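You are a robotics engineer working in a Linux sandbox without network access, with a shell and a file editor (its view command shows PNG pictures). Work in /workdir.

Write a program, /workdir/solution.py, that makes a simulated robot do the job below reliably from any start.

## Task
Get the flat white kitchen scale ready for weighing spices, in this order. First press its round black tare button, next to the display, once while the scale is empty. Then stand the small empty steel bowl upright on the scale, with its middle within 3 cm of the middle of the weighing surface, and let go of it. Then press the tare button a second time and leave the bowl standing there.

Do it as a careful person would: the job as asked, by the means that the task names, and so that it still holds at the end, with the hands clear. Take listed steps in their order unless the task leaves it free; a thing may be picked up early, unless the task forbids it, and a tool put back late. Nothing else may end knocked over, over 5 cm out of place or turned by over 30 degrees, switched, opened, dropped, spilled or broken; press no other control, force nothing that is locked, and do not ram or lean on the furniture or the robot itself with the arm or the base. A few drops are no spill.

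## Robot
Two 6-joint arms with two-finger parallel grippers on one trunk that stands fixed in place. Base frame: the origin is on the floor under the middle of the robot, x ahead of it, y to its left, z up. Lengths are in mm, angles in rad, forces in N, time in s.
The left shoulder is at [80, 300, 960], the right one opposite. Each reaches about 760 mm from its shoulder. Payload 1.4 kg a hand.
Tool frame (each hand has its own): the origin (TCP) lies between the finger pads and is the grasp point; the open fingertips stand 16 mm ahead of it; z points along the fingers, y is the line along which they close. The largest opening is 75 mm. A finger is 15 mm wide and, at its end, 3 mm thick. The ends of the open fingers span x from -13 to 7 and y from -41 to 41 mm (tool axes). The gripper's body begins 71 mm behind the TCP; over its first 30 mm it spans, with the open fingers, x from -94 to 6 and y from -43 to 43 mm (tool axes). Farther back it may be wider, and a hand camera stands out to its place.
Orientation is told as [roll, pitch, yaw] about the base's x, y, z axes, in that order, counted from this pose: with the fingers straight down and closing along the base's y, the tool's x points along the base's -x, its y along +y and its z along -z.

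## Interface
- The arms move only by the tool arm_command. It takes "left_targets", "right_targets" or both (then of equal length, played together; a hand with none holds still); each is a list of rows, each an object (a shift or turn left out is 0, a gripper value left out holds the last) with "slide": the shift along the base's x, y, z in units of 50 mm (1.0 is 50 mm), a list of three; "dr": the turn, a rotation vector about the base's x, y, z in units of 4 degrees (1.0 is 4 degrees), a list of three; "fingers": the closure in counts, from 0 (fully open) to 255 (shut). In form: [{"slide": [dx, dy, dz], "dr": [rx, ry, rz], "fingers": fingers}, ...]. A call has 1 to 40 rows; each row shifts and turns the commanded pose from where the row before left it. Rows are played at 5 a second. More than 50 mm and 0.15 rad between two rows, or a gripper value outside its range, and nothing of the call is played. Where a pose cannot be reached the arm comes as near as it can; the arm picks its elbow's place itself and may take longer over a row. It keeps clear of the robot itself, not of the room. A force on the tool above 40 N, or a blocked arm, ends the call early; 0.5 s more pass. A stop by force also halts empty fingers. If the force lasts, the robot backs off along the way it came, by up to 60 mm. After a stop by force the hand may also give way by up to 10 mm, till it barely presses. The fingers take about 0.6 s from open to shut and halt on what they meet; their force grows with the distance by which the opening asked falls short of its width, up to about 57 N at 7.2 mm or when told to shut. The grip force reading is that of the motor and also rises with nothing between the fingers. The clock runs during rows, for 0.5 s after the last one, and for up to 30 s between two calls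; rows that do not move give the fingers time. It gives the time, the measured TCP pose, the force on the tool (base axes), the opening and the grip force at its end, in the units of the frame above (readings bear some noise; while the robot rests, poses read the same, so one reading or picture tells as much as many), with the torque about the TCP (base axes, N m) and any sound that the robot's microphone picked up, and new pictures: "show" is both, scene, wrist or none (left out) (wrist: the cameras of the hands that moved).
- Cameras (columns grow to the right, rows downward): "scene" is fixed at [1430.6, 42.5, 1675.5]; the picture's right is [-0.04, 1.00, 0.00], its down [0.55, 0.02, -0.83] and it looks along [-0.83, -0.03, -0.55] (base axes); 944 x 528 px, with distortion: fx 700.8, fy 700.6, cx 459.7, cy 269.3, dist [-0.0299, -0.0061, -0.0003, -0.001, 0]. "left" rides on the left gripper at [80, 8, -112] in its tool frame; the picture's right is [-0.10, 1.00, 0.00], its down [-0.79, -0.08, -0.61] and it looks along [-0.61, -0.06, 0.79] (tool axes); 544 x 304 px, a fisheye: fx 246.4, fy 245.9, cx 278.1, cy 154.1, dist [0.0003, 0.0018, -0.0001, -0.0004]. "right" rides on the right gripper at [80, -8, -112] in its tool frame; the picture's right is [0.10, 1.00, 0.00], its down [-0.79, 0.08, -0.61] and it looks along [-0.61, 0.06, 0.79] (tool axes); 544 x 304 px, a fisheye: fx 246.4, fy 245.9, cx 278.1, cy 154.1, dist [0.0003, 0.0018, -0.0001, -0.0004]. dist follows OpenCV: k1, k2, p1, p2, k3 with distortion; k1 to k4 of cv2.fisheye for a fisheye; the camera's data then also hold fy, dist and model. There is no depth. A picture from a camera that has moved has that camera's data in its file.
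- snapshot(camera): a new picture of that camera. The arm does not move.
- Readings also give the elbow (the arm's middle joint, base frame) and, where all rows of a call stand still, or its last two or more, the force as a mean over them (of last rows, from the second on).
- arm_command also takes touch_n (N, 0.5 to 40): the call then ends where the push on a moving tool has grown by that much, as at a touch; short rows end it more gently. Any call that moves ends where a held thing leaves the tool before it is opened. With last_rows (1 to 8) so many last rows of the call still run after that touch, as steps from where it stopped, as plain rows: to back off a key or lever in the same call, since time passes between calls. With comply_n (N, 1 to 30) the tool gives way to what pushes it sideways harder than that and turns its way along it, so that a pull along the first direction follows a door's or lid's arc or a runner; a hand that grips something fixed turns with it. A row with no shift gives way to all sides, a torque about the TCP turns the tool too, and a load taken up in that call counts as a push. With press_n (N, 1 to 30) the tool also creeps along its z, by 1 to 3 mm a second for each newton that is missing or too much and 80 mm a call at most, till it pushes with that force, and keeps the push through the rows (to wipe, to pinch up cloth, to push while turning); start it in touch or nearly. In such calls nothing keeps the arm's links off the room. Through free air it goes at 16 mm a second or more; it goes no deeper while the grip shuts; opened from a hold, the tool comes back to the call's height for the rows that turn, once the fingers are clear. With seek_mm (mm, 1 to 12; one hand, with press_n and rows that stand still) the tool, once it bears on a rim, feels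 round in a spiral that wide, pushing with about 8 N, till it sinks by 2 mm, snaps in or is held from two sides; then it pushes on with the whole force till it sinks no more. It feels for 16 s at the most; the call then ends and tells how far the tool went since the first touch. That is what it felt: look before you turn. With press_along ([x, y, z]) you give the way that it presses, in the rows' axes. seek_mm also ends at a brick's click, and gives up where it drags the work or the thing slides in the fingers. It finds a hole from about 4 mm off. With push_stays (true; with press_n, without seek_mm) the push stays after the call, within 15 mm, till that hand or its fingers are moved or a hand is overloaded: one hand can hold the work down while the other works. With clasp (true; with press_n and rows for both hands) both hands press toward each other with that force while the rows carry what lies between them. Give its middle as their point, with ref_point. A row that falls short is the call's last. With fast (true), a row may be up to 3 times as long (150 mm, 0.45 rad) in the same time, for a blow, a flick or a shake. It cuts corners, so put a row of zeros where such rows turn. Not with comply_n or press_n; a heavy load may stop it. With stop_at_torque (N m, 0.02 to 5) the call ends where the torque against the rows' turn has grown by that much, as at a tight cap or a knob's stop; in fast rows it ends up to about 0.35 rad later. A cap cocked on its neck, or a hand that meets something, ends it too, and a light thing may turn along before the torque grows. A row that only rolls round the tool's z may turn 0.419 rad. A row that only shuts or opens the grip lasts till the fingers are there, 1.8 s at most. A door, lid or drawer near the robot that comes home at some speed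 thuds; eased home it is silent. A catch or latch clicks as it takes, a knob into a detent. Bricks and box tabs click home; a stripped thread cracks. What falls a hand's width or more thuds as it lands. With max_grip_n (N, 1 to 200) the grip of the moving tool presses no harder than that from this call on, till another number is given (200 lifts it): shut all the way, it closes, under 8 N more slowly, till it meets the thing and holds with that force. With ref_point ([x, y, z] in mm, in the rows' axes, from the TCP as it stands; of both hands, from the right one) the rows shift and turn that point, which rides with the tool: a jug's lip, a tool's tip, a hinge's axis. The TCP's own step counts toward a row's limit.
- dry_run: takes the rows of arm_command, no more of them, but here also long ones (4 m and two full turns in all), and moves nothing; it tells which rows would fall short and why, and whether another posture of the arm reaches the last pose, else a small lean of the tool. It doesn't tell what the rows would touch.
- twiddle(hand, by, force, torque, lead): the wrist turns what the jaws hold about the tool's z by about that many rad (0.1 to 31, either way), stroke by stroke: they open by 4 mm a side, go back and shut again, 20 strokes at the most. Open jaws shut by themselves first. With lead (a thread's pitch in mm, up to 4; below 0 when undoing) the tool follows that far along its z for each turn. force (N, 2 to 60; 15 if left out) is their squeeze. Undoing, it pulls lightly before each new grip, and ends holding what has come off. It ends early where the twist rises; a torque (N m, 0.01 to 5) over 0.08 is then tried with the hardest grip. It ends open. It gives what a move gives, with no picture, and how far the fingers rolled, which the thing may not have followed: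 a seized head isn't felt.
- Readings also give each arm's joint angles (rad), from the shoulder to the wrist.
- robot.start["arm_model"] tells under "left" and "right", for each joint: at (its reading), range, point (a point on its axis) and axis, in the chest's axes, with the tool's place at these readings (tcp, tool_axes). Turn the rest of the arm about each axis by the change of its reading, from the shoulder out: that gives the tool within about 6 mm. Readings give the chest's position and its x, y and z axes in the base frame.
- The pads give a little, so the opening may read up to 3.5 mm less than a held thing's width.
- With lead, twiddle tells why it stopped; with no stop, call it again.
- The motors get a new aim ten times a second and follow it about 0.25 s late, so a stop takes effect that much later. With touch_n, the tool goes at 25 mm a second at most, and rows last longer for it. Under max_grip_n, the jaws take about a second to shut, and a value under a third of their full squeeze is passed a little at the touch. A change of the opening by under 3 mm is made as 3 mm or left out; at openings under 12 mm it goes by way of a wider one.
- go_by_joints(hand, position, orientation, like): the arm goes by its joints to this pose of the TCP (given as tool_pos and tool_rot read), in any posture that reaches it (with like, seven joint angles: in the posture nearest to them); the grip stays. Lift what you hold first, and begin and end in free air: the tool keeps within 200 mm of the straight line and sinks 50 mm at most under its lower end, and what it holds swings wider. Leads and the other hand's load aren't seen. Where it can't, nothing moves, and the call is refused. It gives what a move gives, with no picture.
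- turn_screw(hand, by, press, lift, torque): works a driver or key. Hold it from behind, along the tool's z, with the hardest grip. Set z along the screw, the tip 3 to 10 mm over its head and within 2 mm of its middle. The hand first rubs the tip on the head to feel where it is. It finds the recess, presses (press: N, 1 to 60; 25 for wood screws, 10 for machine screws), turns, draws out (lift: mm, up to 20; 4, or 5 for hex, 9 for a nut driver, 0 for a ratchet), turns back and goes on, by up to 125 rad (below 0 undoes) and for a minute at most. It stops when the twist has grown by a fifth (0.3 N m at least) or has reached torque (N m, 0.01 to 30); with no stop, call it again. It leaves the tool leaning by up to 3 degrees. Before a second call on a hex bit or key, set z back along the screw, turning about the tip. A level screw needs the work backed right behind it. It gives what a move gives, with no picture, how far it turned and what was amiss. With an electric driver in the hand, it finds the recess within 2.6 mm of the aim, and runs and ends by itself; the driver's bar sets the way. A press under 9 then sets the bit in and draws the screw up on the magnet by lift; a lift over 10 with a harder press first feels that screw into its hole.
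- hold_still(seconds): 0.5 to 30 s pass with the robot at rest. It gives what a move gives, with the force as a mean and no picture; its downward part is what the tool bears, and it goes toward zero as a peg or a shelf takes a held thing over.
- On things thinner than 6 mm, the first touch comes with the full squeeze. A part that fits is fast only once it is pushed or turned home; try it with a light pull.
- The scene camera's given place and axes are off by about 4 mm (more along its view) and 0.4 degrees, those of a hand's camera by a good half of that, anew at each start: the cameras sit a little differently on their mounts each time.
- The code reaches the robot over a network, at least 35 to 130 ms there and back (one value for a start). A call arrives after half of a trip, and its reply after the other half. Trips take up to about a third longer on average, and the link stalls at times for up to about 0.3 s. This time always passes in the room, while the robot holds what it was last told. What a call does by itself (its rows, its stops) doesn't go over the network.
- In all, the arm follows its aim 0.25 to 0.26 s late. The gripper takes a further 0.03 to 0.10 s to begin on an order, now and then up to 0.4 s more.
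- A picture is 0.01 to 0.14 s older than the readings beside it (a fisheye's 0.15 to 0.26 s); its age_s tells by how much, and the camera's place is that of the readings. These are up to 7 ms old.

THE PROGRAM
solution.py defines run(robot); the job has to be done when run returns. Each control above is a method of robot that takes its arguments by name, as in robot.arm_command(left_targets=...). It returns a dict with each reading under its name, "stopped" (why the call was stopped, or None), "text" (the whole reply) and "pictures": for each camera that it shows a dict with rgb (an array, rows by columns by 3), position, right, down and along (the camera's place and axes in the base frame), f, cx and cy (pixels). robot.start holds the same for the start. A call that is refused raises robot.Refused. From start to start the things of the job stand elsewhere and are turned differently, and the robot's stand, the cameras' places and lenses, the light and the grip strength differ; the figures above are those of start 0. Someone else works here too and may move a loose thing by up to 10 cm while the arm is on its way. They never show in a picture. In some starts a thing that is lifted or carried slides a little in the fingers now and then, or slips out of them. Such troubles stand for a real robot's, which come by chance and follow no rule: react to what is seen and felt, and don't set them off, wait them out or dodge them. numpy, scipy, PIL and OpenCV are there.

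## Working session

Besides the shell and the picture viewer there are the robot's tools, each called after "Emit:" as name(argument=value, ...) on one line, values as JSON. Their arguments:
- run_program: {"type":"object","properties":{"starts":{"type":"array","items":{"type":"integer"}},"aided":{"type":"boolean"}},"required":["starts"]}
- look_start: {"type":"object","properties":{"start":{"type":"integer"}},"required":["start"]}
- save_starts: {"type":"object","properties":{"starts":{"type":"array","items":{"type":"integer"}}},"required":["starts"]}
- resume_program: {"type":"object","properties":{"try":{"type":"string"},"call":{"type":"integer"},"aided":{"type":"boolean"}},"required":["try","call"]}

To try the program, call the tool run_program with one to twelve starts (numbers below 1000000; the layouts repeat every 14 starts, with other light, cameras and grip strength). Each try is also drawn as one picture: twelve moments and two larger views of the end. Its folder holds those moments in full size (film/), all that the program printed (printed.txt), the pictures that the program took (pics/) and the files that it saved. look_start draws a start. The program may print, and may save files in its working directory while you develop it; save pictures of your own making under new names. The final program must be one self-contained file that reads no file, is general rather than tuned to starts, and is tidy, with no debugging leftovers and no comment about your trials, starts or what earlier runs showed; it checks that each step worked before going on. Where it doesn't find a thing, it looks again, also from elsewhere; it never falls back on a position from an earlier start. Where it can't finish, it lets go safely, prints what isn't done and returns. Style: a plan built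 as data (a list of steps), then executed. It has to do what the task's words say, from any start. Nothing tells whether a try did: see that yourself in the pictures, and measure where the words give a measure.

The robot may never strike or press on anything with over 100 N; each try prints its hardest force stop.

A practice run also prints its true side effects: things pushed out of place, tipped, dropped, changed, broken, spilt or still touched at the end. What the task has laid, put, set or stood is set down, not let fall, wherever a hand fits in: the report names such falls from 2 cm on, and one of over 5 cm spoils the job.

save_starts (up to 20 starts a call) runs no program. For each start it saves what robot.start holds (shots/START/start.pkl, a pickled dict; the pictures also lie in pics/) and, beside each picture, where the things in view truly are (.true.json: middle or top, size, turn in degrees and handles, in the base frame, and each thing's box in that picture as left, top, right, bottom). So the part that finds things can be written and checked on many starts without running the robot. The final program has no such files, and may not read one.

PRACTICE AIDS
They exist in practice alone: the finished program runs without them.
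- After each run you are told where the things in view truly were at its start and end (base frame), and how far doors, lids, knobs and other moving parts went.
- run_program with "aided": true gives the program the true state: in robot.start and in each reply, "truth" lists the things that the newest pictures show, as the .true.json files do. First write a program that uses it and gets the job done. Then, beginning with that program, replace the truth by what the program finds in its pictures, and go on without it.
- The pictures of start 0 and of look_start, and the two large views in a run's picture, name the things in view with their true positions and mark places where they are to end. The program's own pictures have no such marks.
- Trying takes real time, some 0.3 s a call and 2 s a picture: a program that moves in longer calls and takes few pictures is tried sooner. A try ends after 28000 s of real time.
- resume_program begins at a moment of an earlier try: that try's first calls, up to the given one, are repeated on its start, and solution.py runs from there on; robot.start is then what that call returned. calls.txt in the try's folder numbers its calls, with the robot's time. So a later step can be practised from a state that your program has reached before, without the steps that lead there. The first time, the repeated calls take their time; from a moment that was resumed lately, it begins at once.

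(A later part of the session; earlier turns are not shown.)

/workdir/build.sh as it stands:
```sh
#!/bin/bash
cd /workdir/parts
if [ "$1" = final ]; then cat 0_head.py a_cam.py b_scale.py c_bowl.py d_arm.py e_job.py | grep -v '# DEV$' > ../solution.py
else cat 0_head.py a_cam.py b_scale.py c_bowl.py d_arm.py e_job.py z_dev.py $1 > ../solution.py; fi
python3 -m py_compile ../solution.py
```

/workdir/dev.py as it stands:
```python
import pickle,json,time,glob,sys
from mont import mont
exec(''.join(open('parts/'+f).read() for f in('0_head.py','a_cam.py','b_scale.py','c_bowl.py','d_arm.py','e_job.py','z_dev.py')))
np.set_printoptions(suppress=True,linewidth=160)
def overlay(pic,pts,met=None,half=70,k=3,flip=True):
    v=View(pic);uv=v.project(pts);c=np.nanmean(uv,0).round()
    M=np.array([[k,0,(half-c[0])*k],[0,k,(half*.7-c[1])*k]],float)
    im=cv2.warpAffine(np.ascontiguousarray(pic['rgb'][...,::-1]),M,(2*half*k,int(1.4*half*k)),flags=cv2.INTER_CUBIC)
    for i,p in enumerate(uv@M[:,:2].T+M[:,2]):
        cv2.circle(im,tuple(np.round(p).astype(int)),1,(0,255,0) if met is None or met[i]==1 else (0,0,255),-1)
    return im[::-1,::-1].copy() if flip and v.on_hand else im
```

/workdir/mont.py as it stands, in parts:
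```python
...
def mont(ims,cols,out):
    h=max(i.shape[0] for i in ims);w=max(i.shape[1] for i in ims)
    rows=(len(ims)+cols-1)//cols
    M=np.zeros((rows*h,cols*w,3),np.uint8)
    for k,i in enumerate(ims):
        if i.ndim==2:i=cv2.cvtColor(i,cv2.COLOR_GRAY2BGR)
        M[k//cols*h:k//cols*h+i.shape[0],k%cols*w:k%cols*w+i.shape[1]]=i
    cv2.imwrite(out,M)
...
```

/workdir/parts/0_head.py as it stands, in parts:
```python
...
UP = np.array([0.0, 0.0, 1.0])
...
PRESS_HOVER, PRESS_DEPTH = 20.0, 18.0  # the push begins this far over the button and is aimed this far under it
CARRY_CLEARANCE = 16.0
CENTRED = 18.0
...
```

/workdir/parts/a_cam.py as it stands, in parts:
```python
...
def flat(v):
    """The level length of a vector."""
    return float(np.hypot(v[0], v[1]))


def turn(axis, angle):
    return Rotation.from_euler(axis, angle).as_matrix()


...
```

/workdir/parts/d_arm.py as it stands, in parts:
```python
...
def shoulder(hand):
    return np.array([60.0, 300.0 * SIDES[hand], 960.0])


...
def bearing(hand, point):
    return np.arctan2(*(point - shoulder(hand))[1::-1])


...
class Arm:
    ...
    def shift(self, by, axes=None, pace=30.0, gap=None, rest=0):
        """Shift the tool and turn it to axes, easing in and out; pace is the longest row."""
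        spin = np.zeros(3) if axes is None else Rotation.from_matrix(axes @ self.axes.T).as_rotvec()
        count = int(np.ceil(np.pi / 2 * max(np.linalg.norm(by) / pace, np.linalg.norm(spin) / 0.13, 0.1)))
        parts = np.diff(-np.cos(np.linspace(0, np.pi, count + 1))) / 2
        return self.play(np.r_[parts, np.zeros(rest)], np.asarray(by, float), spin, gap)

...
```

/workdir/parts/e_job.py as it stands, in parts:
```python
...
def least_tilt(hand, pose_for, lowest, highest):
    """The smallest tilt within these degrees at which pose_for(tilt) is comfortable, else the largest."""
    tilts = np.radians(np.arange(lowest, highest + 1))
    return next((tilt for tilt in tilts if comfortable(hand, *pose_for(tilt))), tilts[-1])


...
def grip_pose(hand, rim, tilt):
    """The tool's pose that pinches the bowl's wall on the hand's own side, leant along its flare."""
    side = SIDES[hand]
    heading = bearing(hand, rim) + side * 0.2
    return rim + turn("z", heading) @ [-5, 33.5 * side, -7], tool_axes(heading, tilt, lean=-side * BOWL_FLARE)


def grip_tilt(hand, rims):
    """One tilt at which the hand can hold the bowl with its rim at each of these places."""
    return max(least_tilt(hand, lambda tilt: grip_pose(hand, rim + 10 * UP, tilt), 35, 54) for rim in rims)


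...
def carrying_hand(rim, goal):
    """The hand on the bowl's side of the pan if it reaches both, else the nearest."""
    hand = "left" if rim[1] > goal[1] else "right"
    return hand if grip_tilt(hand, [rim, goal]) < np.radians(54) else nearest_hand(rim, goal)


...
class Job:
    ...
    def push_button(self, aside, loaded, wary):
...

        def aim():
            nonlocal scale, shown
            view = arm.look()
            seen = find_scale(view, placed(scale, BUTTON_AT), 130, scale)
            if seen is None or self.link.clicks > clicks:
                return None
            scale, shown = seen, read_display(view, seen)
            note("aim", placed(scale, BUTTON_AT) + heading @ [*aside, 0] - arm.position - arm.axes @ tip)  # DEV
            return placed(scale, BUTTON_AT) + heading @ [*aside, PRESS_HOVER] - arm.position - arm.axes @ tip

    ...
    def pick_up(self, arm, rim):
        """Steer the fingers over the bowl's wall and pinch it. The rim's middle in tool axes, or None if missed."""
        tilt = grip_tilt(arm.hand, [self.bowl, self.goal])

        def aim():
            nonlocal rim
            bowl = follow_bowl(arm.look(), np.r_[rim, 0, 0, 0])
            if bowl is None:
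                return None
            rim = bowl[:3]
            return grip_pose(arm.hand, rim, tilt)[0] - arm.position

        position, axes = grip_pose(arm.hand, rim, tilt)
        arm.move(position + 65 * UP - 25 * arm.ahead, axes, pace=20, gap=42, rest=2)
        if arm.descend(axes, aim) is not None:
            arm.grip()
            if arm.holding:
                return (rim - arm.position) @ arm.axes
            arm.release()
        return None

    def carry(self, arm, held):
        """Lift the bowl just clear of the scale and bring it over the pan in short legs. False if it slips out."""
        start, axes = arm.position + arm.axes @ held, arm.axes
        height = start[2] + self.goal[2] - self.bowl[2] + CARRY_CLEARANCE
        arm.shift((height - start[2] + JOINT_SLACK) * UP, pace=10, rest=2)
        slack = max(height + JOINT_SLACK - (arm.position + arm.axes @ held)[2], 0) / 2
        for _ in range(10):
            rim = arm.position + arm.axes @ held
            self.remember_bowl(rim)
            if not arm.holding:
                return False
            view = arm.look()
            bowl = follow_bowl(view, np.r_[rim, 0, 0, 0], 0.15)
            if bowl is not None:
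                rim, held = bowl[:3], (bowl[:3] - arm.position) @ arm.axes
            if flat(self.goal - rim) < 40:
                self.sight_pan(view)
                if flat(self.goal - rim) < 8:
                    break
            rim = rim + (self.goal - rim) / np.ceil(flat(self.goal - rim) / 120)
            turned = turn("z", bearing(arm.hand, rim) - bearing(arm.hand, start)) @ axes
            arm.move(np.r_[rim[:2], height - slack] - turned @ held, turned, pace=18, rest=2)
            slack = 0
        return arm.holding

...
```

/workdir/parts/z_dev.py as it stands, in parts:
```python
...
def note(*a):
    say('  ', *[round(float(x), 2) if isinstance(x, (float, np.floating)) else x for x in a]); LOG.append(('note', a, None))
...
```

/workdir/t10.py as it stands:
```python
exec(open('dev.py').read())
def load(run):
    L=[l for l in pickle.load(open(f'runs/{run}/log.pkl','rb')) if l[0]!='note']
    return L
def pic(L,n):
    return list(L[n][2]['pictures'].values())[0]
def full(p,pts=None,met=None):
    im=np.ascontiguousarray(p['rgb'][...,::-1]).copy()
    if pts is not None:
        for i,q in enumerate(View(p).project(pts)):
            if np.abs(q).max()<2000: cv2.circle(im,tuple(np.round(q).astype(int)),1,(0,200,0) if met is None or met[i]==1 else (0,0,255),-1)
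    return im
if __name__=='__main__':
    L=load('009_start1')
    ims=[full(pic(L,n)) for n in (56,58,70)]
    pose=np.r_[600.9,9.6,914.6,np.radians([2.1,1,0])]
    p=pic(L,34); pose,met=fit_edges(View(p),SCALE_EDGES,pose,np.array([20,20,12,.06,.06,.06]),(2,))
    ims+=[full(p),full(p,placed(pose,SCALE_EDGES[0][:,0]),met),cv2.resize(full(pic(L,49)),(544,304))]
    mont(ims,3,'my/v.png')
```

```bash
cd /workdir; cat > summ.py <<'EOF'
import re,sys,glob
for d in sorted(sum([glob.glob('runs/'+a+'*') for a in sys.argv[1:]],[])):
    T=open(d+'/dev.txt').read().split('\n')
    fs=[float(l.split()[-1]) for l in T if 'find_scale True' in l and 'None' not in l]
    fss=[float(l.split()[-1]) for l in T if 'find_scale False' in l and 'None' not in l]
    nn=[l.split()[0][5:]+l.split()[1][0] for l in T if re.search('find_(scale|bowl) \w+ None',l)]
    fb=[l.split()[1][0]+l.split()[-1] for l in T if 'find_bowl' in l and 'None' not in l]
    fol=[sum(map(float,re.findall(r'\[([^\]]*)\]',l)[-1].split())) for l in T if 'follow_bowl' in l]
    disp=sorted(set(float(l.split()[-1]) for l in T if l.strip().startswith('display')))
    tr=[(int(float(m.group(1))),int(m.group(2))) for l in T for m in [re.search(r'look (?:left|right) truth \[.*, (\S+)\] (\d+)',l)] if m and float(m.group(1)) not in(918,936)]
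    pr=[]
    for i,l in enumerate(T):
        if 'heard' in l: pr.append('2nd' if re.search(r' -12\. *\] ->',l) else 'ok' if float(re.search(r'(\S+)\s*\] ->',l).group(1))<-30 else 'EARLY')
    print(d[5:],'scale min',min(fs+[9]),min(fss+[9]),'none',nn,'bowl',*fb,'follow min',sorted(fol)[:2],'disp',disp,'carry',tr,pr)
EOF
python3 summ.py 012 2>/dev/null; grep -v 'look\|find_scale\|display' runs/012_start44/dev.txt | cut -c1-150 | sed -n '6,24p;62,84p'
```

```text
012_start21 scale min 1.32 1.66 none ['bowlF'] bowl F2.57 T2.4 F2.34 F2.3 follow min [118.3, 125.0] disp [29.0, 40.5, 41.0] carry [(953, 4), (953, 7), (951, 8), (959, 7)] ['EARLY', 'EARLY']
012_start3 scale min 1.12 1.68 none ['bowlF'] bowl F2.78 T2.56 F2.67 F2.68 follow min [126.3, 150.8] disp [29.0, 29.5, 41.0, 41.5] carry [(959, 3), (950, 2), (952, 2), (950, 2), (949, 2)] ['EARLY', 'EARLY']
012_start35 scale min 1.09 1.75 none ['bowlF'] bowl F2.82 T2.47 F2.62 F2.62 follow min [135.0, 136.3] disp [29.0, 29.5, 41.0] carry [(954, 1), (950, 3), (954, 3), (951, 2), (949, 2)] ['EARLY', 'ok']
012_start44 scale min 1.08 1.86 none [] bowl F2.52 T2.38 F2.74 F2.71 F2.73 follow min [143.3, 149.6] disp [29.0, 40.5, 41.0, 41.5] carry [(956, 1), (955, 5), (955, 3), (954, 3)] ['ok', 'ok']
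012_start6 scale min 1.18 1.68 none ['scaleT'] bowl F2.66 T2.26 F2.58 F2.28 F2.58 follow min [129.2, 141.7] disp [28.5, 29.0, 40.5, 41.0] carry [(953, 3), (953, 6), (959, 6), (955, 8), (938, 6), (940, 5), (958, 8)] ['ok', 'ok']
012_start7 scale min 1.15 1.53 none [] bowl F2.39 T2.47 F2.7 F2.64 F2.69 follow min [134.6, 139.2] disp [29.0, 29.5, 40.5, 41.0] carry [(951, 1), (950, 2), (954, 2), (954, 1), (952, 1)] ['ok', 'ok']
012_start8 scale min 1.16 1.45 none ['bowlF'] bowl F2.67 T2.43 F2.56 F2.44 follow min [148.60000000000002, 163.1] disp [29.0, 29.5, 40.5, 41.0] carry [(958, 5), (953, 9), (953, 8), (939, 7)] ['ok', 'ok']
012_start9 scale min 1.38 1.75 none [] bowl F2.41 T2.36 F2.49 F2.44 F2.55 follow min [132.5, 143.7] disp [28.5, 29.0, 40.5, 41.0] carry [(951, 1), (951, 5), (955, 5)] ['ok', 'ok']
   STEP press tare with the scale empty
6 18.5 r [447.7 417.1 -22.5] -> [632.0, -134.0, 1022.5] gap 0.0  
   aim [  22.3   -0.3 -104.7]
8 21.2 r [ 22.3  -0.3 -46.6] -> [654.0, -132.0, 977.3] gap 0.0  
   aim [  3.7  -1.8 -58.4]
10 23.1 r [  3.7  -1.8 -21.1] -> [659.4, -132.5, 960.2] gap 0.0  
   aim [ -0.9  -0.3 -41.3]
12 24.8 r [ -0.9  -0.3 -11.7] -> [659.8, -132.8, 949.5] gap 0.0  
   aim [ -0.8   0.9 -30.7]
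14 26.4 r [ -0.8   0.9 -10.7] -> [659.1, -132.9, 938.0] gap 0.0  
   aim [  0.5   1.6 -19.4]
16 28.5 r [ -4.6   0.  -37.4] -> [660.5, -130.0, 916.8] gap 0.0  ['heard: click']
17 30.1 r [ 8.   2.6 28. ] -> [663.9, -130.7, 925.0] gap 0.0  
18 32.0 r [ 0.  0. 60.] -> [663.3, -131.2, 977.7] gap 0.0  
   pressed 1 zero zero
   STEP stand the bowl in the middle of the pan
20 33.5 r [-18.3  -5.1  42.3] -> [645.1, -136.1, 1012.3] gap 0.0  
21 38.9 r [-458.1 -413.4   27.7] -> [185.8, -547.3, 1051.0] gap 0.0  
   find_bowl False [501.8 161.4 936.9   0.   -0.    0. ] 2.52
   aim [ -1.1   1.2 -40.4]
59 95.1 r [ -1.1   1.2 -11.2] -> [659.4, -132.0, 947.3] gap 0.0  
   aim [ -0.3   2.1 -28.1]
61 96.8 r [-0.3  2.1 -8.1] -> [660.1, -130.8, 942.3] gap 0.0  
   aim [ -0.9   1.9 -23.8]
   find_bowl False [603.3 -17.6 955.    0.   -0.   -0. ] 2.71
64 99.4 r [ -6.1   0.3 -41.8] -> [662.1, -129.6, 916.2] gap 0.0  ['heard: click']
65 101.0 r [ 8.   2.4 28. ] -> [660.9, -130.0, 921.0] gap 0.0  
66 103.0 r [ 0.  0. 60.] -> [663.6, -128.8, 980.7] gap 0.0  
   pressed 1 load zero
   STEP see that the bowl still stands there
68 104.4 r [-17.   -4.8  39.3] -> [645.9, -133.0, 1003.2] gap 0.0  
69 109.8 r [-458.9 -416.5   36.8] -> [185.0, -546.1, 1052.9] gap 0.0  
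   find_bowl False [601.5 -20.6 957.1   0.    0.    0. ] 2.73
   offset [-2.1 -3.1  0. ]
   STEP take the hands away
```

```bash
cd /workdir; for s in 21 3 35; do grep -v 'look\|find_scale\|display' runs/012_start$s/dev.txt | cut -c1-150 | grep -B5 -A3 heard; echo; done;  grep -v 'display' runs/012_start6/dev.txt | cut -c1-150 | sed -n '/STEP stand/,/STEP press/p' | sed -n '20,70p'
```

```text
   aim [ -0.2   0.1 -53.5]
10 23.5 r [ -0.2   0.1 -18.5] -> [653.9, -177.4, 962.2] gap 0.0  
   aim [ -3.1   1.1 -27.9]
12 25.2 r [-3.1  1.1 -7.9] -> [649.8, -176.9, 943.8] gap 0.0  
   aim [ 0.2  2.3 -9. ]
14 27.1 r [ -5.    1.1 -27. ] -> [649.9, -176.5, 935.2] gap 0.0  ['heard: click']
15 28.7 r [ 8.2  1.7 28. ] -> [654.3, -174.5, 960.9] gap 0.0  
16 30.8 r [ 0.  0. 60.] -> [652.4, -174.3, 1018.1] gap 0.0  
   pressed 1 zero zero
--
55 94.2 r [  2.2  -1.9 -17.6] -> [654.9, -176.1, 964.3] gap 0.0  
   aim [ -3.4  -3.  -30.1]
57 96.0 r [ -3.4  -3.  -10.1] -> [650.4, -178.1, 944.2] gap 0.0  
   aim [ 0.6  0.1 -9.3]
   find_bowl False None 1.85
60 98.2 r [ -4.7  -1.  -27.3] -> [649.5, -178.3, 935.8] gap 0.0  ['heard: click']
61 99.9 r [ 8.2  1.8 28. ] -> [653.7, -177.5, 961.0] gap 0.0  
62 101.9 r [ 0.  0. 60.] -> [654.0, -177.6, 1015.9] gap 0.0  
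   pressed 1 load zero

   aim [  1.4  -0.5 -49.6]
10 22.9 r [  1.4  -0.5 -16.3] -> [653.3, -75.6, 969.0] gap 0.0  
   aim [ -2.   -1.7 -30.7]
12 24.4 r [ -2.   -1.7 -10.7] -> [652.4, -76.5, 948.5] gap 0.0  
   aim [-0.8 -2.2 -9.3]
14 26.2 r [ -5.8  -4.1 -27.3] -> [650.4, -78.3, 939.0] gap 0.0  ['heard: click']
15 27.7 r [ 7.9  2.9 28. ] -> [653.3, -77.1, 962.6] gap 0.0  
16 29.7 r [ 0.  0. 60.] -> [651.9, -76.8, 1023.8] gap 0.0  
   pressed 1 zero zero
--
56 90.8 r [  1.9   0.1 -16.5] -> [653.5, -75.0, 965.6] gap 0.0  
   aim [ -2.3  -2.7 -26.9]
58 92.6 r [-2.3 -2.7 -6.9] -> [650.9, -76.1, 949.4] gap 0.0  
   aim [  0.6  -2.5 -10. ]
   find_bowl False None 1.85
61 94.8 r [ -4.5  -4.4 -28. ] -> [651.1, -77.9, 938.6] gap 0.0  ['heard: click']
62 96.3 r [ 7.9  2.9 28. ] -> [653.7, -76.5, 965.6] gap 0.0  
63 98.3 r [ 0.  0. 60.] -> [654.3, -76.1, 1024.3] gap 0.0  
   pressed 1 load zero

   aim [ -0.4   0.5 -56. ]
10 22.8 r [ -0.4   0.5 -19.8] -> [643.1, -175.0, 960.9] gap 0.0  
   aim [ -0.8   1.5 -27.6]
12 24.5 r [-0.8  1.5 -7.6] -> [642.4, -173.1, 946.0] gap 0.0  
   aim [ -0.3   0.6 -11.7]
14 26.4 r [ -5.6  -0.5 -29.7] -> [643.4, -172.1, 935.0] gap 0.0  ['heard: click']
15 28.0 r [ 8.2  1.7 28. ] -> [645.5, -171.8, 956.9] gap 0.0  
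16 30.0 r [ 0.  0. 60.] -> [644.3, -172.7, 1017.9] gap 0.0  
   pressed 1 zero zero
--
58 95.8 r [ -2.4  -0.3 -19. ] -> [642.9, -174.4, 959.9] gap 0.0  
   aim [ -0.2   1.1 -26.4]
60 97.3 r [-0.2  1.1 -6.4] -> [642.5, -173.1, 947.1] gap 0.0  
   aim [ -0.4   0.6 -13.1]
   find_bowl False None 1.85
63 99.5 r [ -5.7  -0.6 -31.1] -> [644.9, -172.5, 935.0] gap 0.0  ['heard: click']
64 101.1 r [ 8.2  1.8 28. ] -> [646.1, -171.8, 956.3] gap 0.0  
65 103.1 r [ 0.  0. 60.] -> [646.5, -172.0, 1016.8] gap 0.0  
   pressed 1 load zero

34 55.6 l [0. 0. 0.] -> [511.5, 354.5, 949.2] gap 4.3  
35 58.4 l [ 0.  0. 52.] -> [509.6, 354.7, 983.7] gap 4.3  
36 look left truth [524.0, 318.0, 953.0] 3 
   follow_bowl [520.1 321.2 988.9] [-1.8 -3.1 -0.7] [-0.3 -5.5] [64.6 92.5]
37 61.8 l [  33.6 -113.3   -8.6] -> [540.0, 244.6, 982.8] gap 4.3  
38 look left truth [547.0, 213.0, 953.0] 6 
   follow_bowl [544.9 208.7 985.6] [ 2.9 -0.9 -2.5] [ 0.5 -4.7] [77.1 85. ]
39 65.3 l [  32.3 -115.8    3.7] -> [576.5, 130.7, 989.4] gap 4.3  
40 look left truth [578.0, 102.0, 959.0] 6 
   follow_bowl [575.3  93.8 992.2] [ 1.3 -0.8 -0.2] [ 0.4 -4.9] [75.  82.5]
41 68.7 l [  25.3 -117.7   -2.6] -> [602.8, 11.4, 988.1] gap 4.1  
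42 look left truth [597.0, -12.0, 955.0] 8 
   follow_bowl [595.9 -24.9 990.7] [ 0.1 -0.1 -0.2] [-3.  -5.8] [77.1 77.5]
   find_scale True [602.7 -53.6 946.3  -3.4  -5.2   0.8] 1.32
43 70.7 l [  6.8 -10.8  -1.2] -> [615.5, -2.2, 1014.3] gap 4.1  
44 look left truth [592.0, -17.0, 938.0] 6 
   follow_bowl [ 611.7  -40.3 1018.6] [ 3.5 -2.   0.7] [-2.8 -6.3] [66.7 62.5]
   find_scale True None 0.95
45 look scene truth [596.0, -19.0, 939.0] 7 
   find_scale False [595.  -41.3 920.3   0.   -0.2   0.7] 1.68
46 74.3 l [-17.5  17.2 -27.8] -> [591.8, 16.7, 958.3] gap 4.1  
47 look left truth [589.0, -12.0, 940.0] 5 
   follow_bowl [580.9 -16.  966.8] [-8.   5.6  5.4] [-2.9 -6. ] [70.8 85. ]
   find_scale True [591.5 -44.8 917.6  -1.7  -1.5   1.3] 1.32
48 76.5 l [ 11.3 -10.9  23.5] -> [604.8, 9.7, 990.1] gap 4.1  
49 look left truth [599.0, -14.0, 958.0] 8 
   follow_bowl [600.2 -28.6 991.3] [ 7.2 -5.7 -6.7] [-1.9 -4.3] [79.2 62.5]
   find_scale True [600.7 -53.  941.5  -3.   -4.3   1. ] 1.18
50 77.9 l [-1.   0.7 -4. ] -> [603.7, 9.8, 977.2] gap 4.1  
51 78.7 l [-1.   0.7 -4. ] -> [602.7, 10.3, 971.5] gap 4.1  
52 79.7 l [-1.   0.7 -4. ] -> [602.7, 10.5, 971.5] gap 4.1  
53 80.5 l [-1.   0.7 -4. ] -> [603.0, 10.3, 971.0] gap 4.1  
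54 81.3 l [-1.   0.7 -4. ] -> [602.3, 10.7, 971.1] gap 4.1  
55 82.2 l [ 1.5 -1.   6. ] -> [600.5, 11.3, 975.4] gap 4.1  
56 83.4 l [0. 0. 0.] -> [601.5, 10.8, 976.6] gap 36.0  
57 85.0 l [ 0.  0. 30.] -> [600.7, 11.8, 1005.0] gap 36.0  
58 86.6 l [-20.5  14.3  35. ] -> [581.7, 23.3, 1038.9] gap 36.0  
59 92.2 l [-394.7  526.2    1.1] -> [187.8, 550.6, 1039.6] gap 36.0  
60 look scene truth [603.0, -9.0, 936.0] 0 
   find_scale False [594.9 -41.4 920.7   0.1  -0.2   0.6] 1.79
   find_bowl False [599.3  -8.5 957.7   0.    0.    0. ] 2.58
   offset [ 4.9 14.9 -0.1]
   STEP press tare with the bowl on the scale
```

```bash
cd /workdir; cat > t11.py <<'EOF'
from t10 import *
np.set_printoptions(precision=3)
L=load('012_start6')
for n in (39,41,43,46,48,50,51):
    r=L[n][2]; print(n,r['clock'],r['left_tool_pos'],r['left_tool_rot'],r['left_joint angles'],r['left_contact_force'], np.sum([x['dr'] for x in L[n][1]['left_targets']],0)*4, len(L[n][1]['left_targets']))
print(L[43][2]['text'])
print(L[44][2]['text'][:300], L[44][2].keys(), pic(L,44)['position'], pic(L,42)['position'],pic(L,44).get('age_s'))
mont([full(pic(L,n)) for n in (42,44,47,49)],2,'my/v.png')
EOF
python3 t11.py
```

```text
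39 65.3 [576.5, 130.7, 989.4] [-0.353, -0.751, 0.044] [0.257, 0.511, 0.0, 1.323, 0.503, 1.429, 0.22] [-0.2, -0.3, 0.3] [ -0.381   0.584 -11.563] 13
41 68.7 [602.8, 11.4, 988.1] [-0.351, -0.738, -0.119] [0.438, 0.923, 0.0, 0.623, 0.799, 1.443, 0.237] [-8.7, 5.5, -4.8] [ 0.195  0.739 -8.988] 13
43 70.7 [615.5, -2.2, 1014.3] [-0.396, -0.815, -0.089] [0.449, 1.011, 0.0, 0.398, 0.853, 1.445, 0.246] [-31.3, 15.9, -8.0] [ 0.084 -0.01  -0.325] 4
46 74.3 [591.8, 16.7, 958.3] [-0.356, -0.661, -0.108] [0.429, 0.902, 0.0, 0.749, 0.764, 1.422, 0.257] [9.3, -4.4, 2.4] [2.362 4.191 0.355] 6
48 76.5 [604.8, 9.7, 990.1] [-0.361, -0.754, -0.108] [0.438, 0.915, 0.0, 0.642, 0.773, 1.443, 0.241] [-8.2, 3.5, -3.1] [-0.205 -4.418 -0.632] 5
50 77.9 [603.7, 9.8, 977.2] [-0.353, -0.733, -0.115] [0.44, 0.923, 0.0, 0.665, 0.763, 1.443, 0.241] [12.3, -5.5, 2.2] [0. 0. 0.] 1
51 78.7 [602.7, 10.3, 971.5] [-0.351, -0.73, -0.117] [0.438, 0.908, 0.0, 0.716, 0.73, 1.443, 0.241] [10.5, -4.4, 1.8] [0. 0. 0.] 1
clock: 70.7
left_tool_pos: [615.5, -2.2, 1014.3]
left_tool_rot: [-0.396, -0.815, -0.089]
left_contact_force: [-31.3, 15.9, -8.0]
left_mean force: [-15.85, 8.19, -3.14]
left_torque: [-0.07, 0.25, -0.09]
left_finger_gap: 4.1
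left_finger_force: 49.9
left_joint angles: [0.449, 1.011, 0.0, 0.398, 0.853, 1.445, 0.246]
left_elbow: [279.9, 194.0, 1100.0]
right_tool_pos: [188.2, -548.1, 1035.7]
right_tool_rot: [-0.007, -0.297, -1.104]
right_contact_force: [0.5, 1.5, -1.5]
right_mean force: [-0.35, 1.61, -0.93]
right_torque: [0.06, 0.0, -0.01]
right_finger_gap: 0.0
right_finger_force: 38.5
right_joint angles: [-1.089, -0.058, 0.0, 1.651, 1.251, 1.583, 0.014]
right_elbow: [62.1, -304.0, 1224.2]
left joints allow a turn about the tool's z of: [0.0, -1.745]
chest position: [-0.2, -0.0, 959.8]
chest axes: [[1.0, 0.0, 0.0002], [0.0, 1.0, 0.0], [-0.0002, 0.0, 1.0]]
taken dict_keys(['stopped', 'text', 'taken', 'truth', 'pictures']) [ 492.6   59.2 1027.7] [ 480.4   71.6 1010.6] 0.245
```

View /workdir/my/v.png

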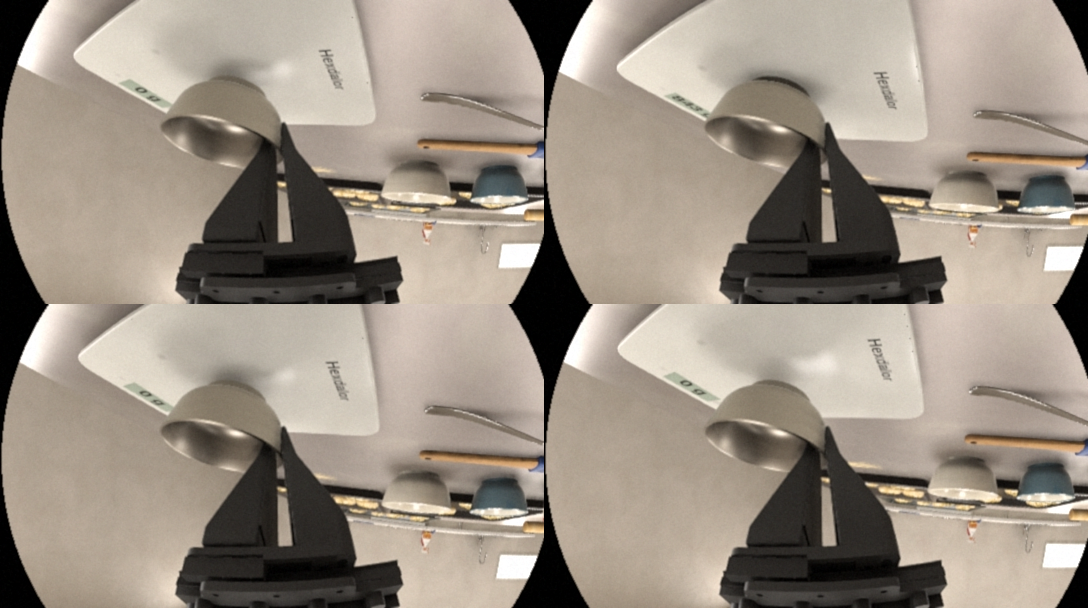

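```bash
cd /workdir; python3 - <<'EOF'
p='parts/d_arm.py'
s=open(p).read()
s=s.replace('''        """Shift the tool and turn it to axes, easing in and out; pace is the longest row."""''','''        """Shift the tool and turn it to axes, easing in and out as the arm swings readily; pace is the longest row."""''')
s=s.replace('''        count = int(np.ceil(np.pi / 2 * max(np.linalg.norm(by) / pace, np.linalg.norm(spin) / 0.13, 0.1)))
''','''        gentle = np.clip(2.2 * np.sqrt(flat(by) + 0.25 * abs(by[2])), 1, 9)
        count = int(np.ceil(max(np.pi / 2 * np.linalg.norm(by) / pace, 12 * np.linalg.norm(spin), gentle)))
''')
open(p,'w').write(s)
p='parts/e_job.py'
s=open(p).read()
s=s.replace('''    """One tilt at which the hand can hold the bowl with its rim at each of these places."""
    return max(least_tilt(hand, lambda tilt: grip_pose(hand, rim + 10 * UP, tilt), 35, 54) for rim in rims)
''','''    """One tilt at which the hand can hold the bowl at each of these places, and a little farther out."""
    rim = max(rims, key=lambda place: flat(place - shoulder(hand)))
    rim = rim + turn("z", bearing(hand, rim)) @ [15, 0, 10]
    return least_tilt(hand, lambda tilt: grip_pose(hand, rim, tilt), 35, STEEPEST_GRIP)
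''')
s=s.replace("< np.radians(54) else","< np.radians(STEEPEST_GRIP) else")
s=s.replace("if flat(self.goal - rim) < 8:","if flat(self.goal - rim) < 9:")
s=s.replace('''        def aim():
            nonlocal rim
''','''        note("tilt", arm.hand, np.degrees(tilt))  # DEV

        def aim():
            nonlocal rim
''').replace('''self.goal])

        note("tilt"''','''self.goal])
        note("tilt"''')
open(p,'w').write(s)
p='parts/0_head.py'
s=open(p).read()
s=s.replace('''CARRY_CLEARANCE''','''GREATEST_TILT = 53  # degrees; beyond it the hand's camera comes too near the worktop
CARRY_CLEARANCE''')
open(p,'w').write(s)
EOF
sed -i 's/STEEPEST_GRIP/GREATEST_TILT/g' parts/e_job.py; sed -i "s/<-30 else/<-19 else/" summ.py; ./build.sh
```

```text
(no output)
```

Emit:
run_program(starts=[10,11,12,13,14,15,16,17,18,19,20,22], aided=true)

```text
start 10: the program ran to its end; ended at 127 s after 70 calls; force stops 0; side effects: none; picture: runs/013_start10/film.png
truly, at the start (base frame, mm): kitchen scale tare button middle [655.0, -176.0, 919.0], slid to -0.0 (shut 0.0, open 2.0); small steel bowl middle [437.0, 34.0, 918.0], turned -46.0 degrees; kitchen scale pan top [600.0, -72.0, 918.0], turned 0.0 degrees; kitchen scale middle [600.0, -90.0, 909.0], turned 0.0 degrees; spoon middle [665.0, 150.0, 909.0], turned 86.0 degrees; small dough ball middle [698.0, 379.0, 914.0]
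truly, at the end (base frame, mm): kitchen scale tare button middle [655.0, -176.0, 919.0], slid to -0.0 (shut 0.0, open 2.0); small steel bowl middle [603.0, -71.0, 936.0], turned -46.0 degrees; kitchen scale pan top [600.0, -72.0, 918.0], turned 0.0 degrees
truly, parts that move: kitchen scale tare button slides from 0 (shut) to 2 (open) mm: -0 at the start, -0 to 2 on the way, -0 at the end
Done: the bowl stands on the tared scale.
clicks 2 grips 1 []

start 11: the program ran to its end; ended at 124 s after 69 calls; force stops 0; side effects: none; picture: runs/013_start11/film.png
truly, at the start (base frame, mm): kitchen scale tare button middle [655.0, -126.0, 919.0], slid to -0.0 (shut 0.0, open 2.0); small steel bowl middle [393.0, 195.0, 918.0], turned 33.0 degrees; kitchen scale pan top [600.0, -22.0, 918.0], turned 0.0 degrees; spoon middle [665.0, 200.0, 909.0], turned 86.0 degrees; kitchen scale middle [600.0, -40.0, 909.0], turned 0.0 degrees; small dough ball middle [698.0, 429.0, 914.0]
truly, at the end (base frame, mm): kitchen scale tare button middle [655.0, -126.0, 919.0], slid to -0.0 (shut 0.0, open 2.0); small steel bowl middle [599.0, -21.0, 936.0], turned 16.0 degrees; kitchen scale pan top [600.0, -22.0, 918.0], turned 0.0 degrees
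truly, parts that move: kitchen scale tare button slides from 0 (shut) to 2 (open) mm: -0 at the start, -0 to 2 on the way, -0 at the end
Done: the bowl stands on the tared scale.
clicks 2 grips 1 []

start 12: the program ran to its end; ended at 119 s after 64 calls; force stops 0; side effects: none; picture: runs/013_start12/film.png
truly, at the start (base frame, mm): kitchen scale tare button middle [655.0, -76.0, 919.0], slid to -0.0 (shut 0.0, open 2.0); small steel bowl middle [524.0, 255.0, 918.0], turned 56.0 degrees; kitchen scale pan top [600.0, 28.0, 918.0], turned 0.0 degrees; spoon middle [665.0, 250.0, 909.0], turned 86.0 degrees; kitchen scale middle [600.0, 10.0, 909.0], turned 0.0 degrees; small dough ball middle [698.0, 479.0, 914.0]
truly, at the end (base frame, mm): kitchen scale tare button middle [655.0, -76.0, 919.0], slid to -0.0 (shut 0.0, open 2.0); small steel bowl middle [594.0, 30.0, 936.0], turned 24.0 degrees; kitchen scale pan top [600.0, 28.0, 918.0], turned 0.0 degrees
truly, parts that move: kitchen scale tare button slides from 0 (shut) to 2 (open) mm: -0 at the start, -0 to 1.9 on the way, -0 at the end; dial turns from 0 (shut) to 355 (open) degrees: 0 at the start, 0 to 0 on the way, 0 at the end
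Done: the bowl stands on the tared scale.
clicks 2 grips 1 []

start 13: the program ran to its end; ended at 116 s after 64 calls; force stops 0; side effects: none; picture: runs/013_start13/film.png
truly, at the start (base frame, mm): kitchen scale tare button middle [655.0, -126.0, 919.0], slid to -0.0 (shut 0.0, open 2.0); small steel bowl middle [479.0, 289.0, 918.0], turned 80.0 degrees; kitchen scale pan top [600.0, -22.0, 918.0], turned 0.0 degrees; spoon middle [665.0, 200.0, 909.0], turned 86.0 degrees; kitchen scale middle [600.0, -40.0, 909.0], turned 0.0 degrees; small dough ball middle [698.0, 429.0, 914.0]
truly, at the end (base frame, mm): kitchen scale tare button middle [655.0, -126.0, 919.0], slid to -0.0 (shut 0.0, open 2.0); small steel bowl middle [599.0, -24.0, 936.0], turned 27.0 degrees; kitchen scale pan top [600.0, -22.0, 918.0], turned 0.0 degrees
truly, parts that move: kitchen scale tare button slides from 0 (shut) to 2 (open) mm: -0 at the start, -0 to 1.8 on the way, -0 at the end; dial turns from 0 (shut) to 355 (open) degrees: 0 at the start, 0 to 0 on the way, 0 at the end
Done: the bowl stands on the tared scale.
clicks 2 grips 1 []

start 14: the program ran to its end; ended at 145 s after 77 calls; force stops 0; side effects: none; picture: runs/013_start14/film.png
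truly, at the start (base frame, mm): kitchen scale tare button middle [655.0, -176.0, 919.0], slid to -0.0 (shut 0.0, open 2.0); small steel bowl middle [450.0, 122.0, 918.0], turned -20.0 degrees; kitchen scale pan top [600.0, -72.0, 918.0], turned 0.0 degrees; kitchen scale middle [600.0, -90.0, 909.0], turned 0.0 degrees; spoon middle [665.0, 150.0, 909.0], turned 86.0 degrees; small dough ball middle [698.0, 379.0, 914.0]
truly, at the end (base frame, mm): kitchen scale tare button middle [655.0, -176.0, 919.0], slid to -0.0 (shut 0.0, open 2.0); small steel bowl middle [598.0, -73.0, 936.0], turned -33.0 degrees; kitchen scale pan top [600.0, -72.0, 918.0], turned 0.0 degrees
truly, parts that move: kitchen scale tare button slides from 0 (shut) to 2 (open) mm: -0 at the start, -0 to 2 on the way, -0 at the end
Done: the bowl stands on the tared scale.
clicks 2 grips 1 []

start 15: the program ran to its end; ended at 124 s after 66 calls; force stops 0; side effects: none; picture: runs/013_start15/film.png
truly, at the start (base frame, mm): kitchen scale tare button middle [655.0, -76.0, 919.0], slid to -0.0 (shut 0.0, open 2.0); small steel bowl middle [470.0, 318.0, 918.0], turned -125.0 degrees; kitchen scale pan top [600.0, 28.0, 918.0], turned 0.0 degrees; spoon middle [665.0, 250.0, 909.0], turned 86.0 degrees; kitchen scale middle [600.0, 10.0, 909.0], turned 0.0 degrees; small dough ball middle [698.0, 479.0, 914.0]; pastry brush middle [755.0, 270.0, 906.0], turned 94.0 degrees
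truly, at the end (base frame, mm): kitchen scale tare button middle [654.0, -76.0, 919.0], slid to -0.0 (shut 0.0, open 2.0); small steel bowl middle [601.0, 24.0, 936.0], turned -170.0 degrees; kitchen scale pan top [599.0, 28.0, 918.0], turned 0.0 degrees
truly, parts that move: kitchen scale tare button slides from 0 (shut) to 2 (open) mm: -0 at the start, -0 to 2 on the way, -0 at the end; dial turns from 0 (shut) to 355 (open) degrees: 0 at the start, 0 to 0 on the way, 0 at the end
Done: the bowl stands on the tared scale.
clicks 2 grips 1 []

start 16: the program ran to its end; ended at 145 s after 74 calls; force stops 0; side effects: none; picture: runs/013_start16/film.png
truly, at the start (base frame, mm): kitchen scale tare button middle [655.0, -126.0, 919.0], slid to -0.0 (shut 0.0, open 2.0); small steel bowl middle [495.0, 159.0, 918.0], turned 126.0 degrees; kitchen scale pan top [600.0, -22.0, 918.0], turned 0.0 degrees; spoon middle [665.0, 200.0, 909.0], turned 86.0 degrees; kitchen scale middle [600.0, -40.0, 909.0], turned 0.0 degrees; small dough ball middle [698.0, 429.0, 914.0]
truly, at the end (base frame, mm): kitchen scale tare button middle [655.0, -126.0, 919.0], slid to -0.0 (shut 0.0, open 2.0); small steel bowl middle [606.0, -18.0, 936.0], turned 109.0 degrees; kitchen scale pan top [600.0, -22.0, 918.0], turned 0.0 degrees
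truly, parts that move: kitchen scale tare button slides from 0 (shut) to 2 (open) mm: -0 at the start, -0 to 2 on the way, -0 at the end
Done: the bowl stands on the tared scale.
clicks 2 grips 1 []

start 17: the program ran to its end; ended at 109 s after 61 calls; force stops 0; side effects: none; picture: runs/013_start17/film.png
truly, at the start (base frame, mm): kitchen scale tare button middle [655.0, -76.0, 919.0], slid to -0.0 (shut 0.0, open 2.0); small steel bowl middle [412.0, 208.0, 918.0], turned -94.0 degrees; kitchen scale pan top [600.0, 28.0, 918.0], turned 0.0 degrees; spoon middle [665.0, 250.0, 909.0], turned 86.0 degrees; kitchen scale middle [600.0, 10.0, 909.0], turned 0.0 degrees; small dough ball middle [698.0, 479.0, 914.0]
truly, at the end (base frame, mm): kitchen scale tare button middle [655.0, -76.0, 919.0], slid to -0.0 (shut 0.0, open 2.0); small steel bowl middle [595.0, 26.0, 936.0], turned -112.0 degrees; kitchen scale pan top [600.0, 28.0, 918.0], turned 0.0 degrees
truly, parts that move: kitchen scale tare button slides from 0 (shut) to 2 (open) mm: -0 at the start, -0 to 1.4 on the way, -0 at the end
Done: the bowl stands on the tared scale.
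clicks 2 grips 1 []

start 18: the program ran to its end; ended at 116 s after 66 calls; force stops 0; side effects: none; picture: runs/013_start18/film.png
truly, at the start (base frame, mm): kitchen scale tare button middle [655.0, -176.0, 919.0], slid to -0.0 (shut 0.0, open 2.0); small steel bowl middle [567.0, 261.0, 918.0], turned 56.0 degrees; kitchen scale pan top [600.0, -72.0, 918.0], turned 0.0 degrees; kitchen scale middle [600.0, -90.0, 909.0], turned 0.0 degrees; spoon middle [665.0, 150.0, 909.0], turned 86.0 degrees; small dough ball middle [698.0, 379.0, 914.0]
truly, at the end (base frame, mm): kitchen scale tare button middle [655.0, -176.0, 919.0], slid to -0.0 (shut 0.0, open 2.0); small steel bowl middle [593.0, -76.0, 936.0], turned 11.0 degrees; kitchen scale pan top [600.0, -72.0, 918.0], turned 0.0 degrees
truly, parts that move: kitchen scale tare button slides from 0 (shut) to 2 (open) mm: -0 at the start, -0 to 2 on the way, -0 at the end; dial turns from 0 (shut) to 355 (open) degrees: 0 at the start, 0 to 0 on the way, 0 at the end
Done: the bowl stands on the tared scale.
clicks 2 grips 1 []

start 19: the program ran to its end; ended at 119 s after 67 calls; force stops 0; side effects: none; picture: runs/013_start19/film.png
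truly, at the start (base frame, mm): kitchen scale tare button middle [655.0, -176.0, 919.0], slid to -0.0 (shut 0.0, open 2.0); small steel bowl middle [507.0, 151.0, 918.0], turned -146.0 degrees; kitchen scale pan top [600.0, -72.0, 918.0], turned 0.0 degrees; kitchen scale middle [600.0, -90.0, 909.0], turned 0.0 degrees; spoon middle [665.0, 150.0, 909.0], turned 86.0 degrees; small dough ball middle [698.0, 379.0, 914.0]
truly, at the end (base frame, mm): kitchen scale tare button middle [655.0, -176.0, 919.0], slid to -0.0 (shut 0.0, open 2.0); small steel bowl middle [604.0, -74.0, 936.0], turned -176.0 degrees; kitchen scale pan top [600.0, -72.0, 918.0], turned 0.0 degrees
truly, parts that move: kitchen scale tare button slides from 0 (shut) to 2 (open) mm: -0 at the start, -0 to 2 on the way, -0 at the end; dial turns from 0 (shut) to 355 (open) degrees: 0 at the start, 0 to 0 on the way, 0 at the end
Done: the bowl stands on the tared scale.
clicks 2 grips 1 []

start 20: the program ran to its end; ended at 114 s after 62 calls; force stops 0; side effects: none; picture: runs/013_start20/film.png
truly, at the start (base frame, mm): kitchen scale tare button middle [655.0, -126.0, 919.0], slid to -0.0 (shut 0.0, open 2.0); small steel bowl middle [530.0, 319.0, 918.0], turned 85.0 degrees; kitchen scale pan top [600.0, -22.0, 918.0], turned 0.0 degrees; spoon middle [665.0, 200.0, 909.0], turned 86.0 degrees; kitchen scale middle [600.0, -40.0, 909.0], turned 0.0 degrees; small dough ball middle [698.0, 429.0, 914.0]; pastry brush middle [755.0, 220.0, 906.0], turned 94.0 degrees
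truly, at the end (base frame, mm): kitchen scale tare button middle [655.0, -126.0, 919.0], slid to -0.0 (shut 0.0, open 2.0); small steel bowl middle [586.0, -19.0, 936.0], turned 53.0 degrees; kitchen scale pan top [600.0, -22.0, 918.0], turned 0.0 degrees
truly, parts that move: kitchen scale tare button slides from 0 (shut) to 2 (open) mm: -0 at the start, -0 to 2 on the way, -0 at the end; dial turns from 0 (shut) to 355 (open) degrees: 0 at the start, 0 to 0 on the way, 0 at the end
Done: the bowl stands on the tared scale.
clicks 2 grips 1 []

start 22: the program ran to its end; ended at 114 s after 66 calls; force stops 0; side effects: none; picture: runs/013_start22/film.png
truly, at the start (base frame, mm): kitchen scale tare button middle [605.0, -176.0, 919.0], slid to -0.0 (shut 0.0, open 2.0); small steel bowl middle [414.0, 81.0, 918.0], turned -16.0 degrees; kitchen scale pan top [550.0, -72.0, 918.0], turned 0.0 degrees; spoon middle [615.0, 150.0, 909.0], turned 86.0 degrees; small dough ball middle [648.0, 379.0, 914.0]; pastry brush middle [705.0, 170.0, 906.0], turned 94.0 degrees
truly, at the end (base frame, mm): kitchen scale tare button middle [605.0, -176.0, 919.0], slid to -0.0 (shut 0.0, open 2.0); small steel bowl middle [548.0, -70.0, 936.0], turned -23.0 degrees; kitchen scale pan top [550.0, -72.0, 918.0], turned 0.0 degrees
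truly, parts that move: kitchen scale tare button slides from 0 (shut) to 2 (open) mm: -0 at the start, -0 to 2 on the way, -0 at the end
Done: the bowl stands on the tared scale.
clicks 2 grips 1 []
```

```bash
cd /workdir && python3 summ.py 013 | tail -120
```

```text
013_start10 scale min 1.77 1.91 none [] bowl F2.57 T2.45 T1.91 T2.09 F2.69 F2.69 F2.73 follow min [26.5, 152.5] disp [29.0, 29.5, 41.0, 41.5] carry [(955, 2), (957, 5), (958, 5)] ['ok', 'ok']
013_start11 scale min 1.76 1.79 none [] bowl F2.65 T2.47 F2.58 F2.45 F2.6 follow min [130.4, 139.2] disp [29.0, 29.5, 41.0, 41.5] carry [(961, 4), (950, 5), (958, 6), (953, 5)] ['ok', 'ok']
013_start12 scale min 1.11 1.87 none [] bowl F2.43 T2.35 F2.63 F2.64 F2.67 follow min [149.6, 155.0] disp [29.0, 40.5, 41.0, 41.5] carry [(955, 5), (952, 8), (952, 8), (950, 7)] ['ok', 'ok']
013_start13 scale min 1.36 1.73 none [] bowl F2.72 T2.37 F2.29 F1.99 F2.24 follow min [142.5, 152.9] disp [29.0, 29.5, 41.0, 41.5] carry [(962, 3), (954, 4), (956, 5), (953, 4)] ['ok', 'ok']
013_start14 scale min 1.64 1.61 none ['bowlF', 'bowlF'] bowl F2.47 T2.72 T2.69 F2.05 T2.79 follow min [169.7, 176.2] disp [29.0, 29.5, 41.0, 41.5, 42.5] carry [(956, 3), (942, 3), (960, 5), (959, 5)] ['ok', 'ok']
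013_start15 scale min 1.18 1.68 none [] bowl F2.28 T2.65 F2.27 F2.1 F2.24 follow min [157.1, 159.2] disp [29.0, 29.5, 41.0, 41.5] carry [(957, 7), (954, 9), (961, 12), (957, 11), (942, 9)] ['ok', 'ok']
013_start16 scale min 1.35 1.94 none ['bowlT'] bowl F2.31 T2.45 F2.2 T2.45 F2.23 F2.31 F2.22 follow min [22.9, 130.4] disp [29.0, 40.5, 41.0, 41.5] carry [(961, 4), (952, 4), (954, 5), (951, 4)] ['ok', 'ok']
013_start17 scale min 1.22 1.58 none ['bowlF'] bowl F2.51 T2.52 F2.67 F2.71 follow min [152.1, 155.8] disp [29.0, 29.5, 41.0, 41.5] carry [(956, 1), (950, 3), (955, 4), (953, 3)] ['ok', 'ok']
013_start18 scale min 1.33 1.65 none ['bowlF'] bowl F2.78 T2.13 F2.63 F2.65 follow min [118.8, 121.7] disp [29.0, 29.5, 40.5, 41.0] carry [(952, 5), (952, 8), (955, 9), (950, 8)] ['ok', 'ok']
013_start19 scale min 1.75 1.65 none [] bowl F2.04 T2.71 F2.38 F2.36 F2.32 follow min [143.3, 159.6] disp [29.0, 41.0] carry [(954, 9), (937, 9), (956, 11), (957, 11)] ['ok', 'ok']
013_start20 scale min 1.2 1.62 none ['bowlF'] bowl F2.78 T2.29 F2.63 F2.63 follow min [130.8, 137.1] disp [28.5, 29.0, 40.5, 41.0, 41.5] carry [(956, 3), (958, 2), (961, 1), (958, 1), (959, 1)] ['ok', 'ok']
013_start22 scale min 1.09 1.88 none [] bowl F2.59 T2.24 F2.56 F2.59 F2.6 follow min [149.2, 154.89999999999998] disp [28.5, 29.0, 29.5, 40.5, 41.0] carry [(956, 1), (950, 2), (954, 2), (950, 1)] ['ok', 'ok']/workdir/summ.py:6: SyntaxWarning: invalid escape sequence '\w'
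  nn=[l.split()[0][5:]+l.split()[1][0] for l in T if re.search('find_(scale|bowl) \w+ None',l)]
```

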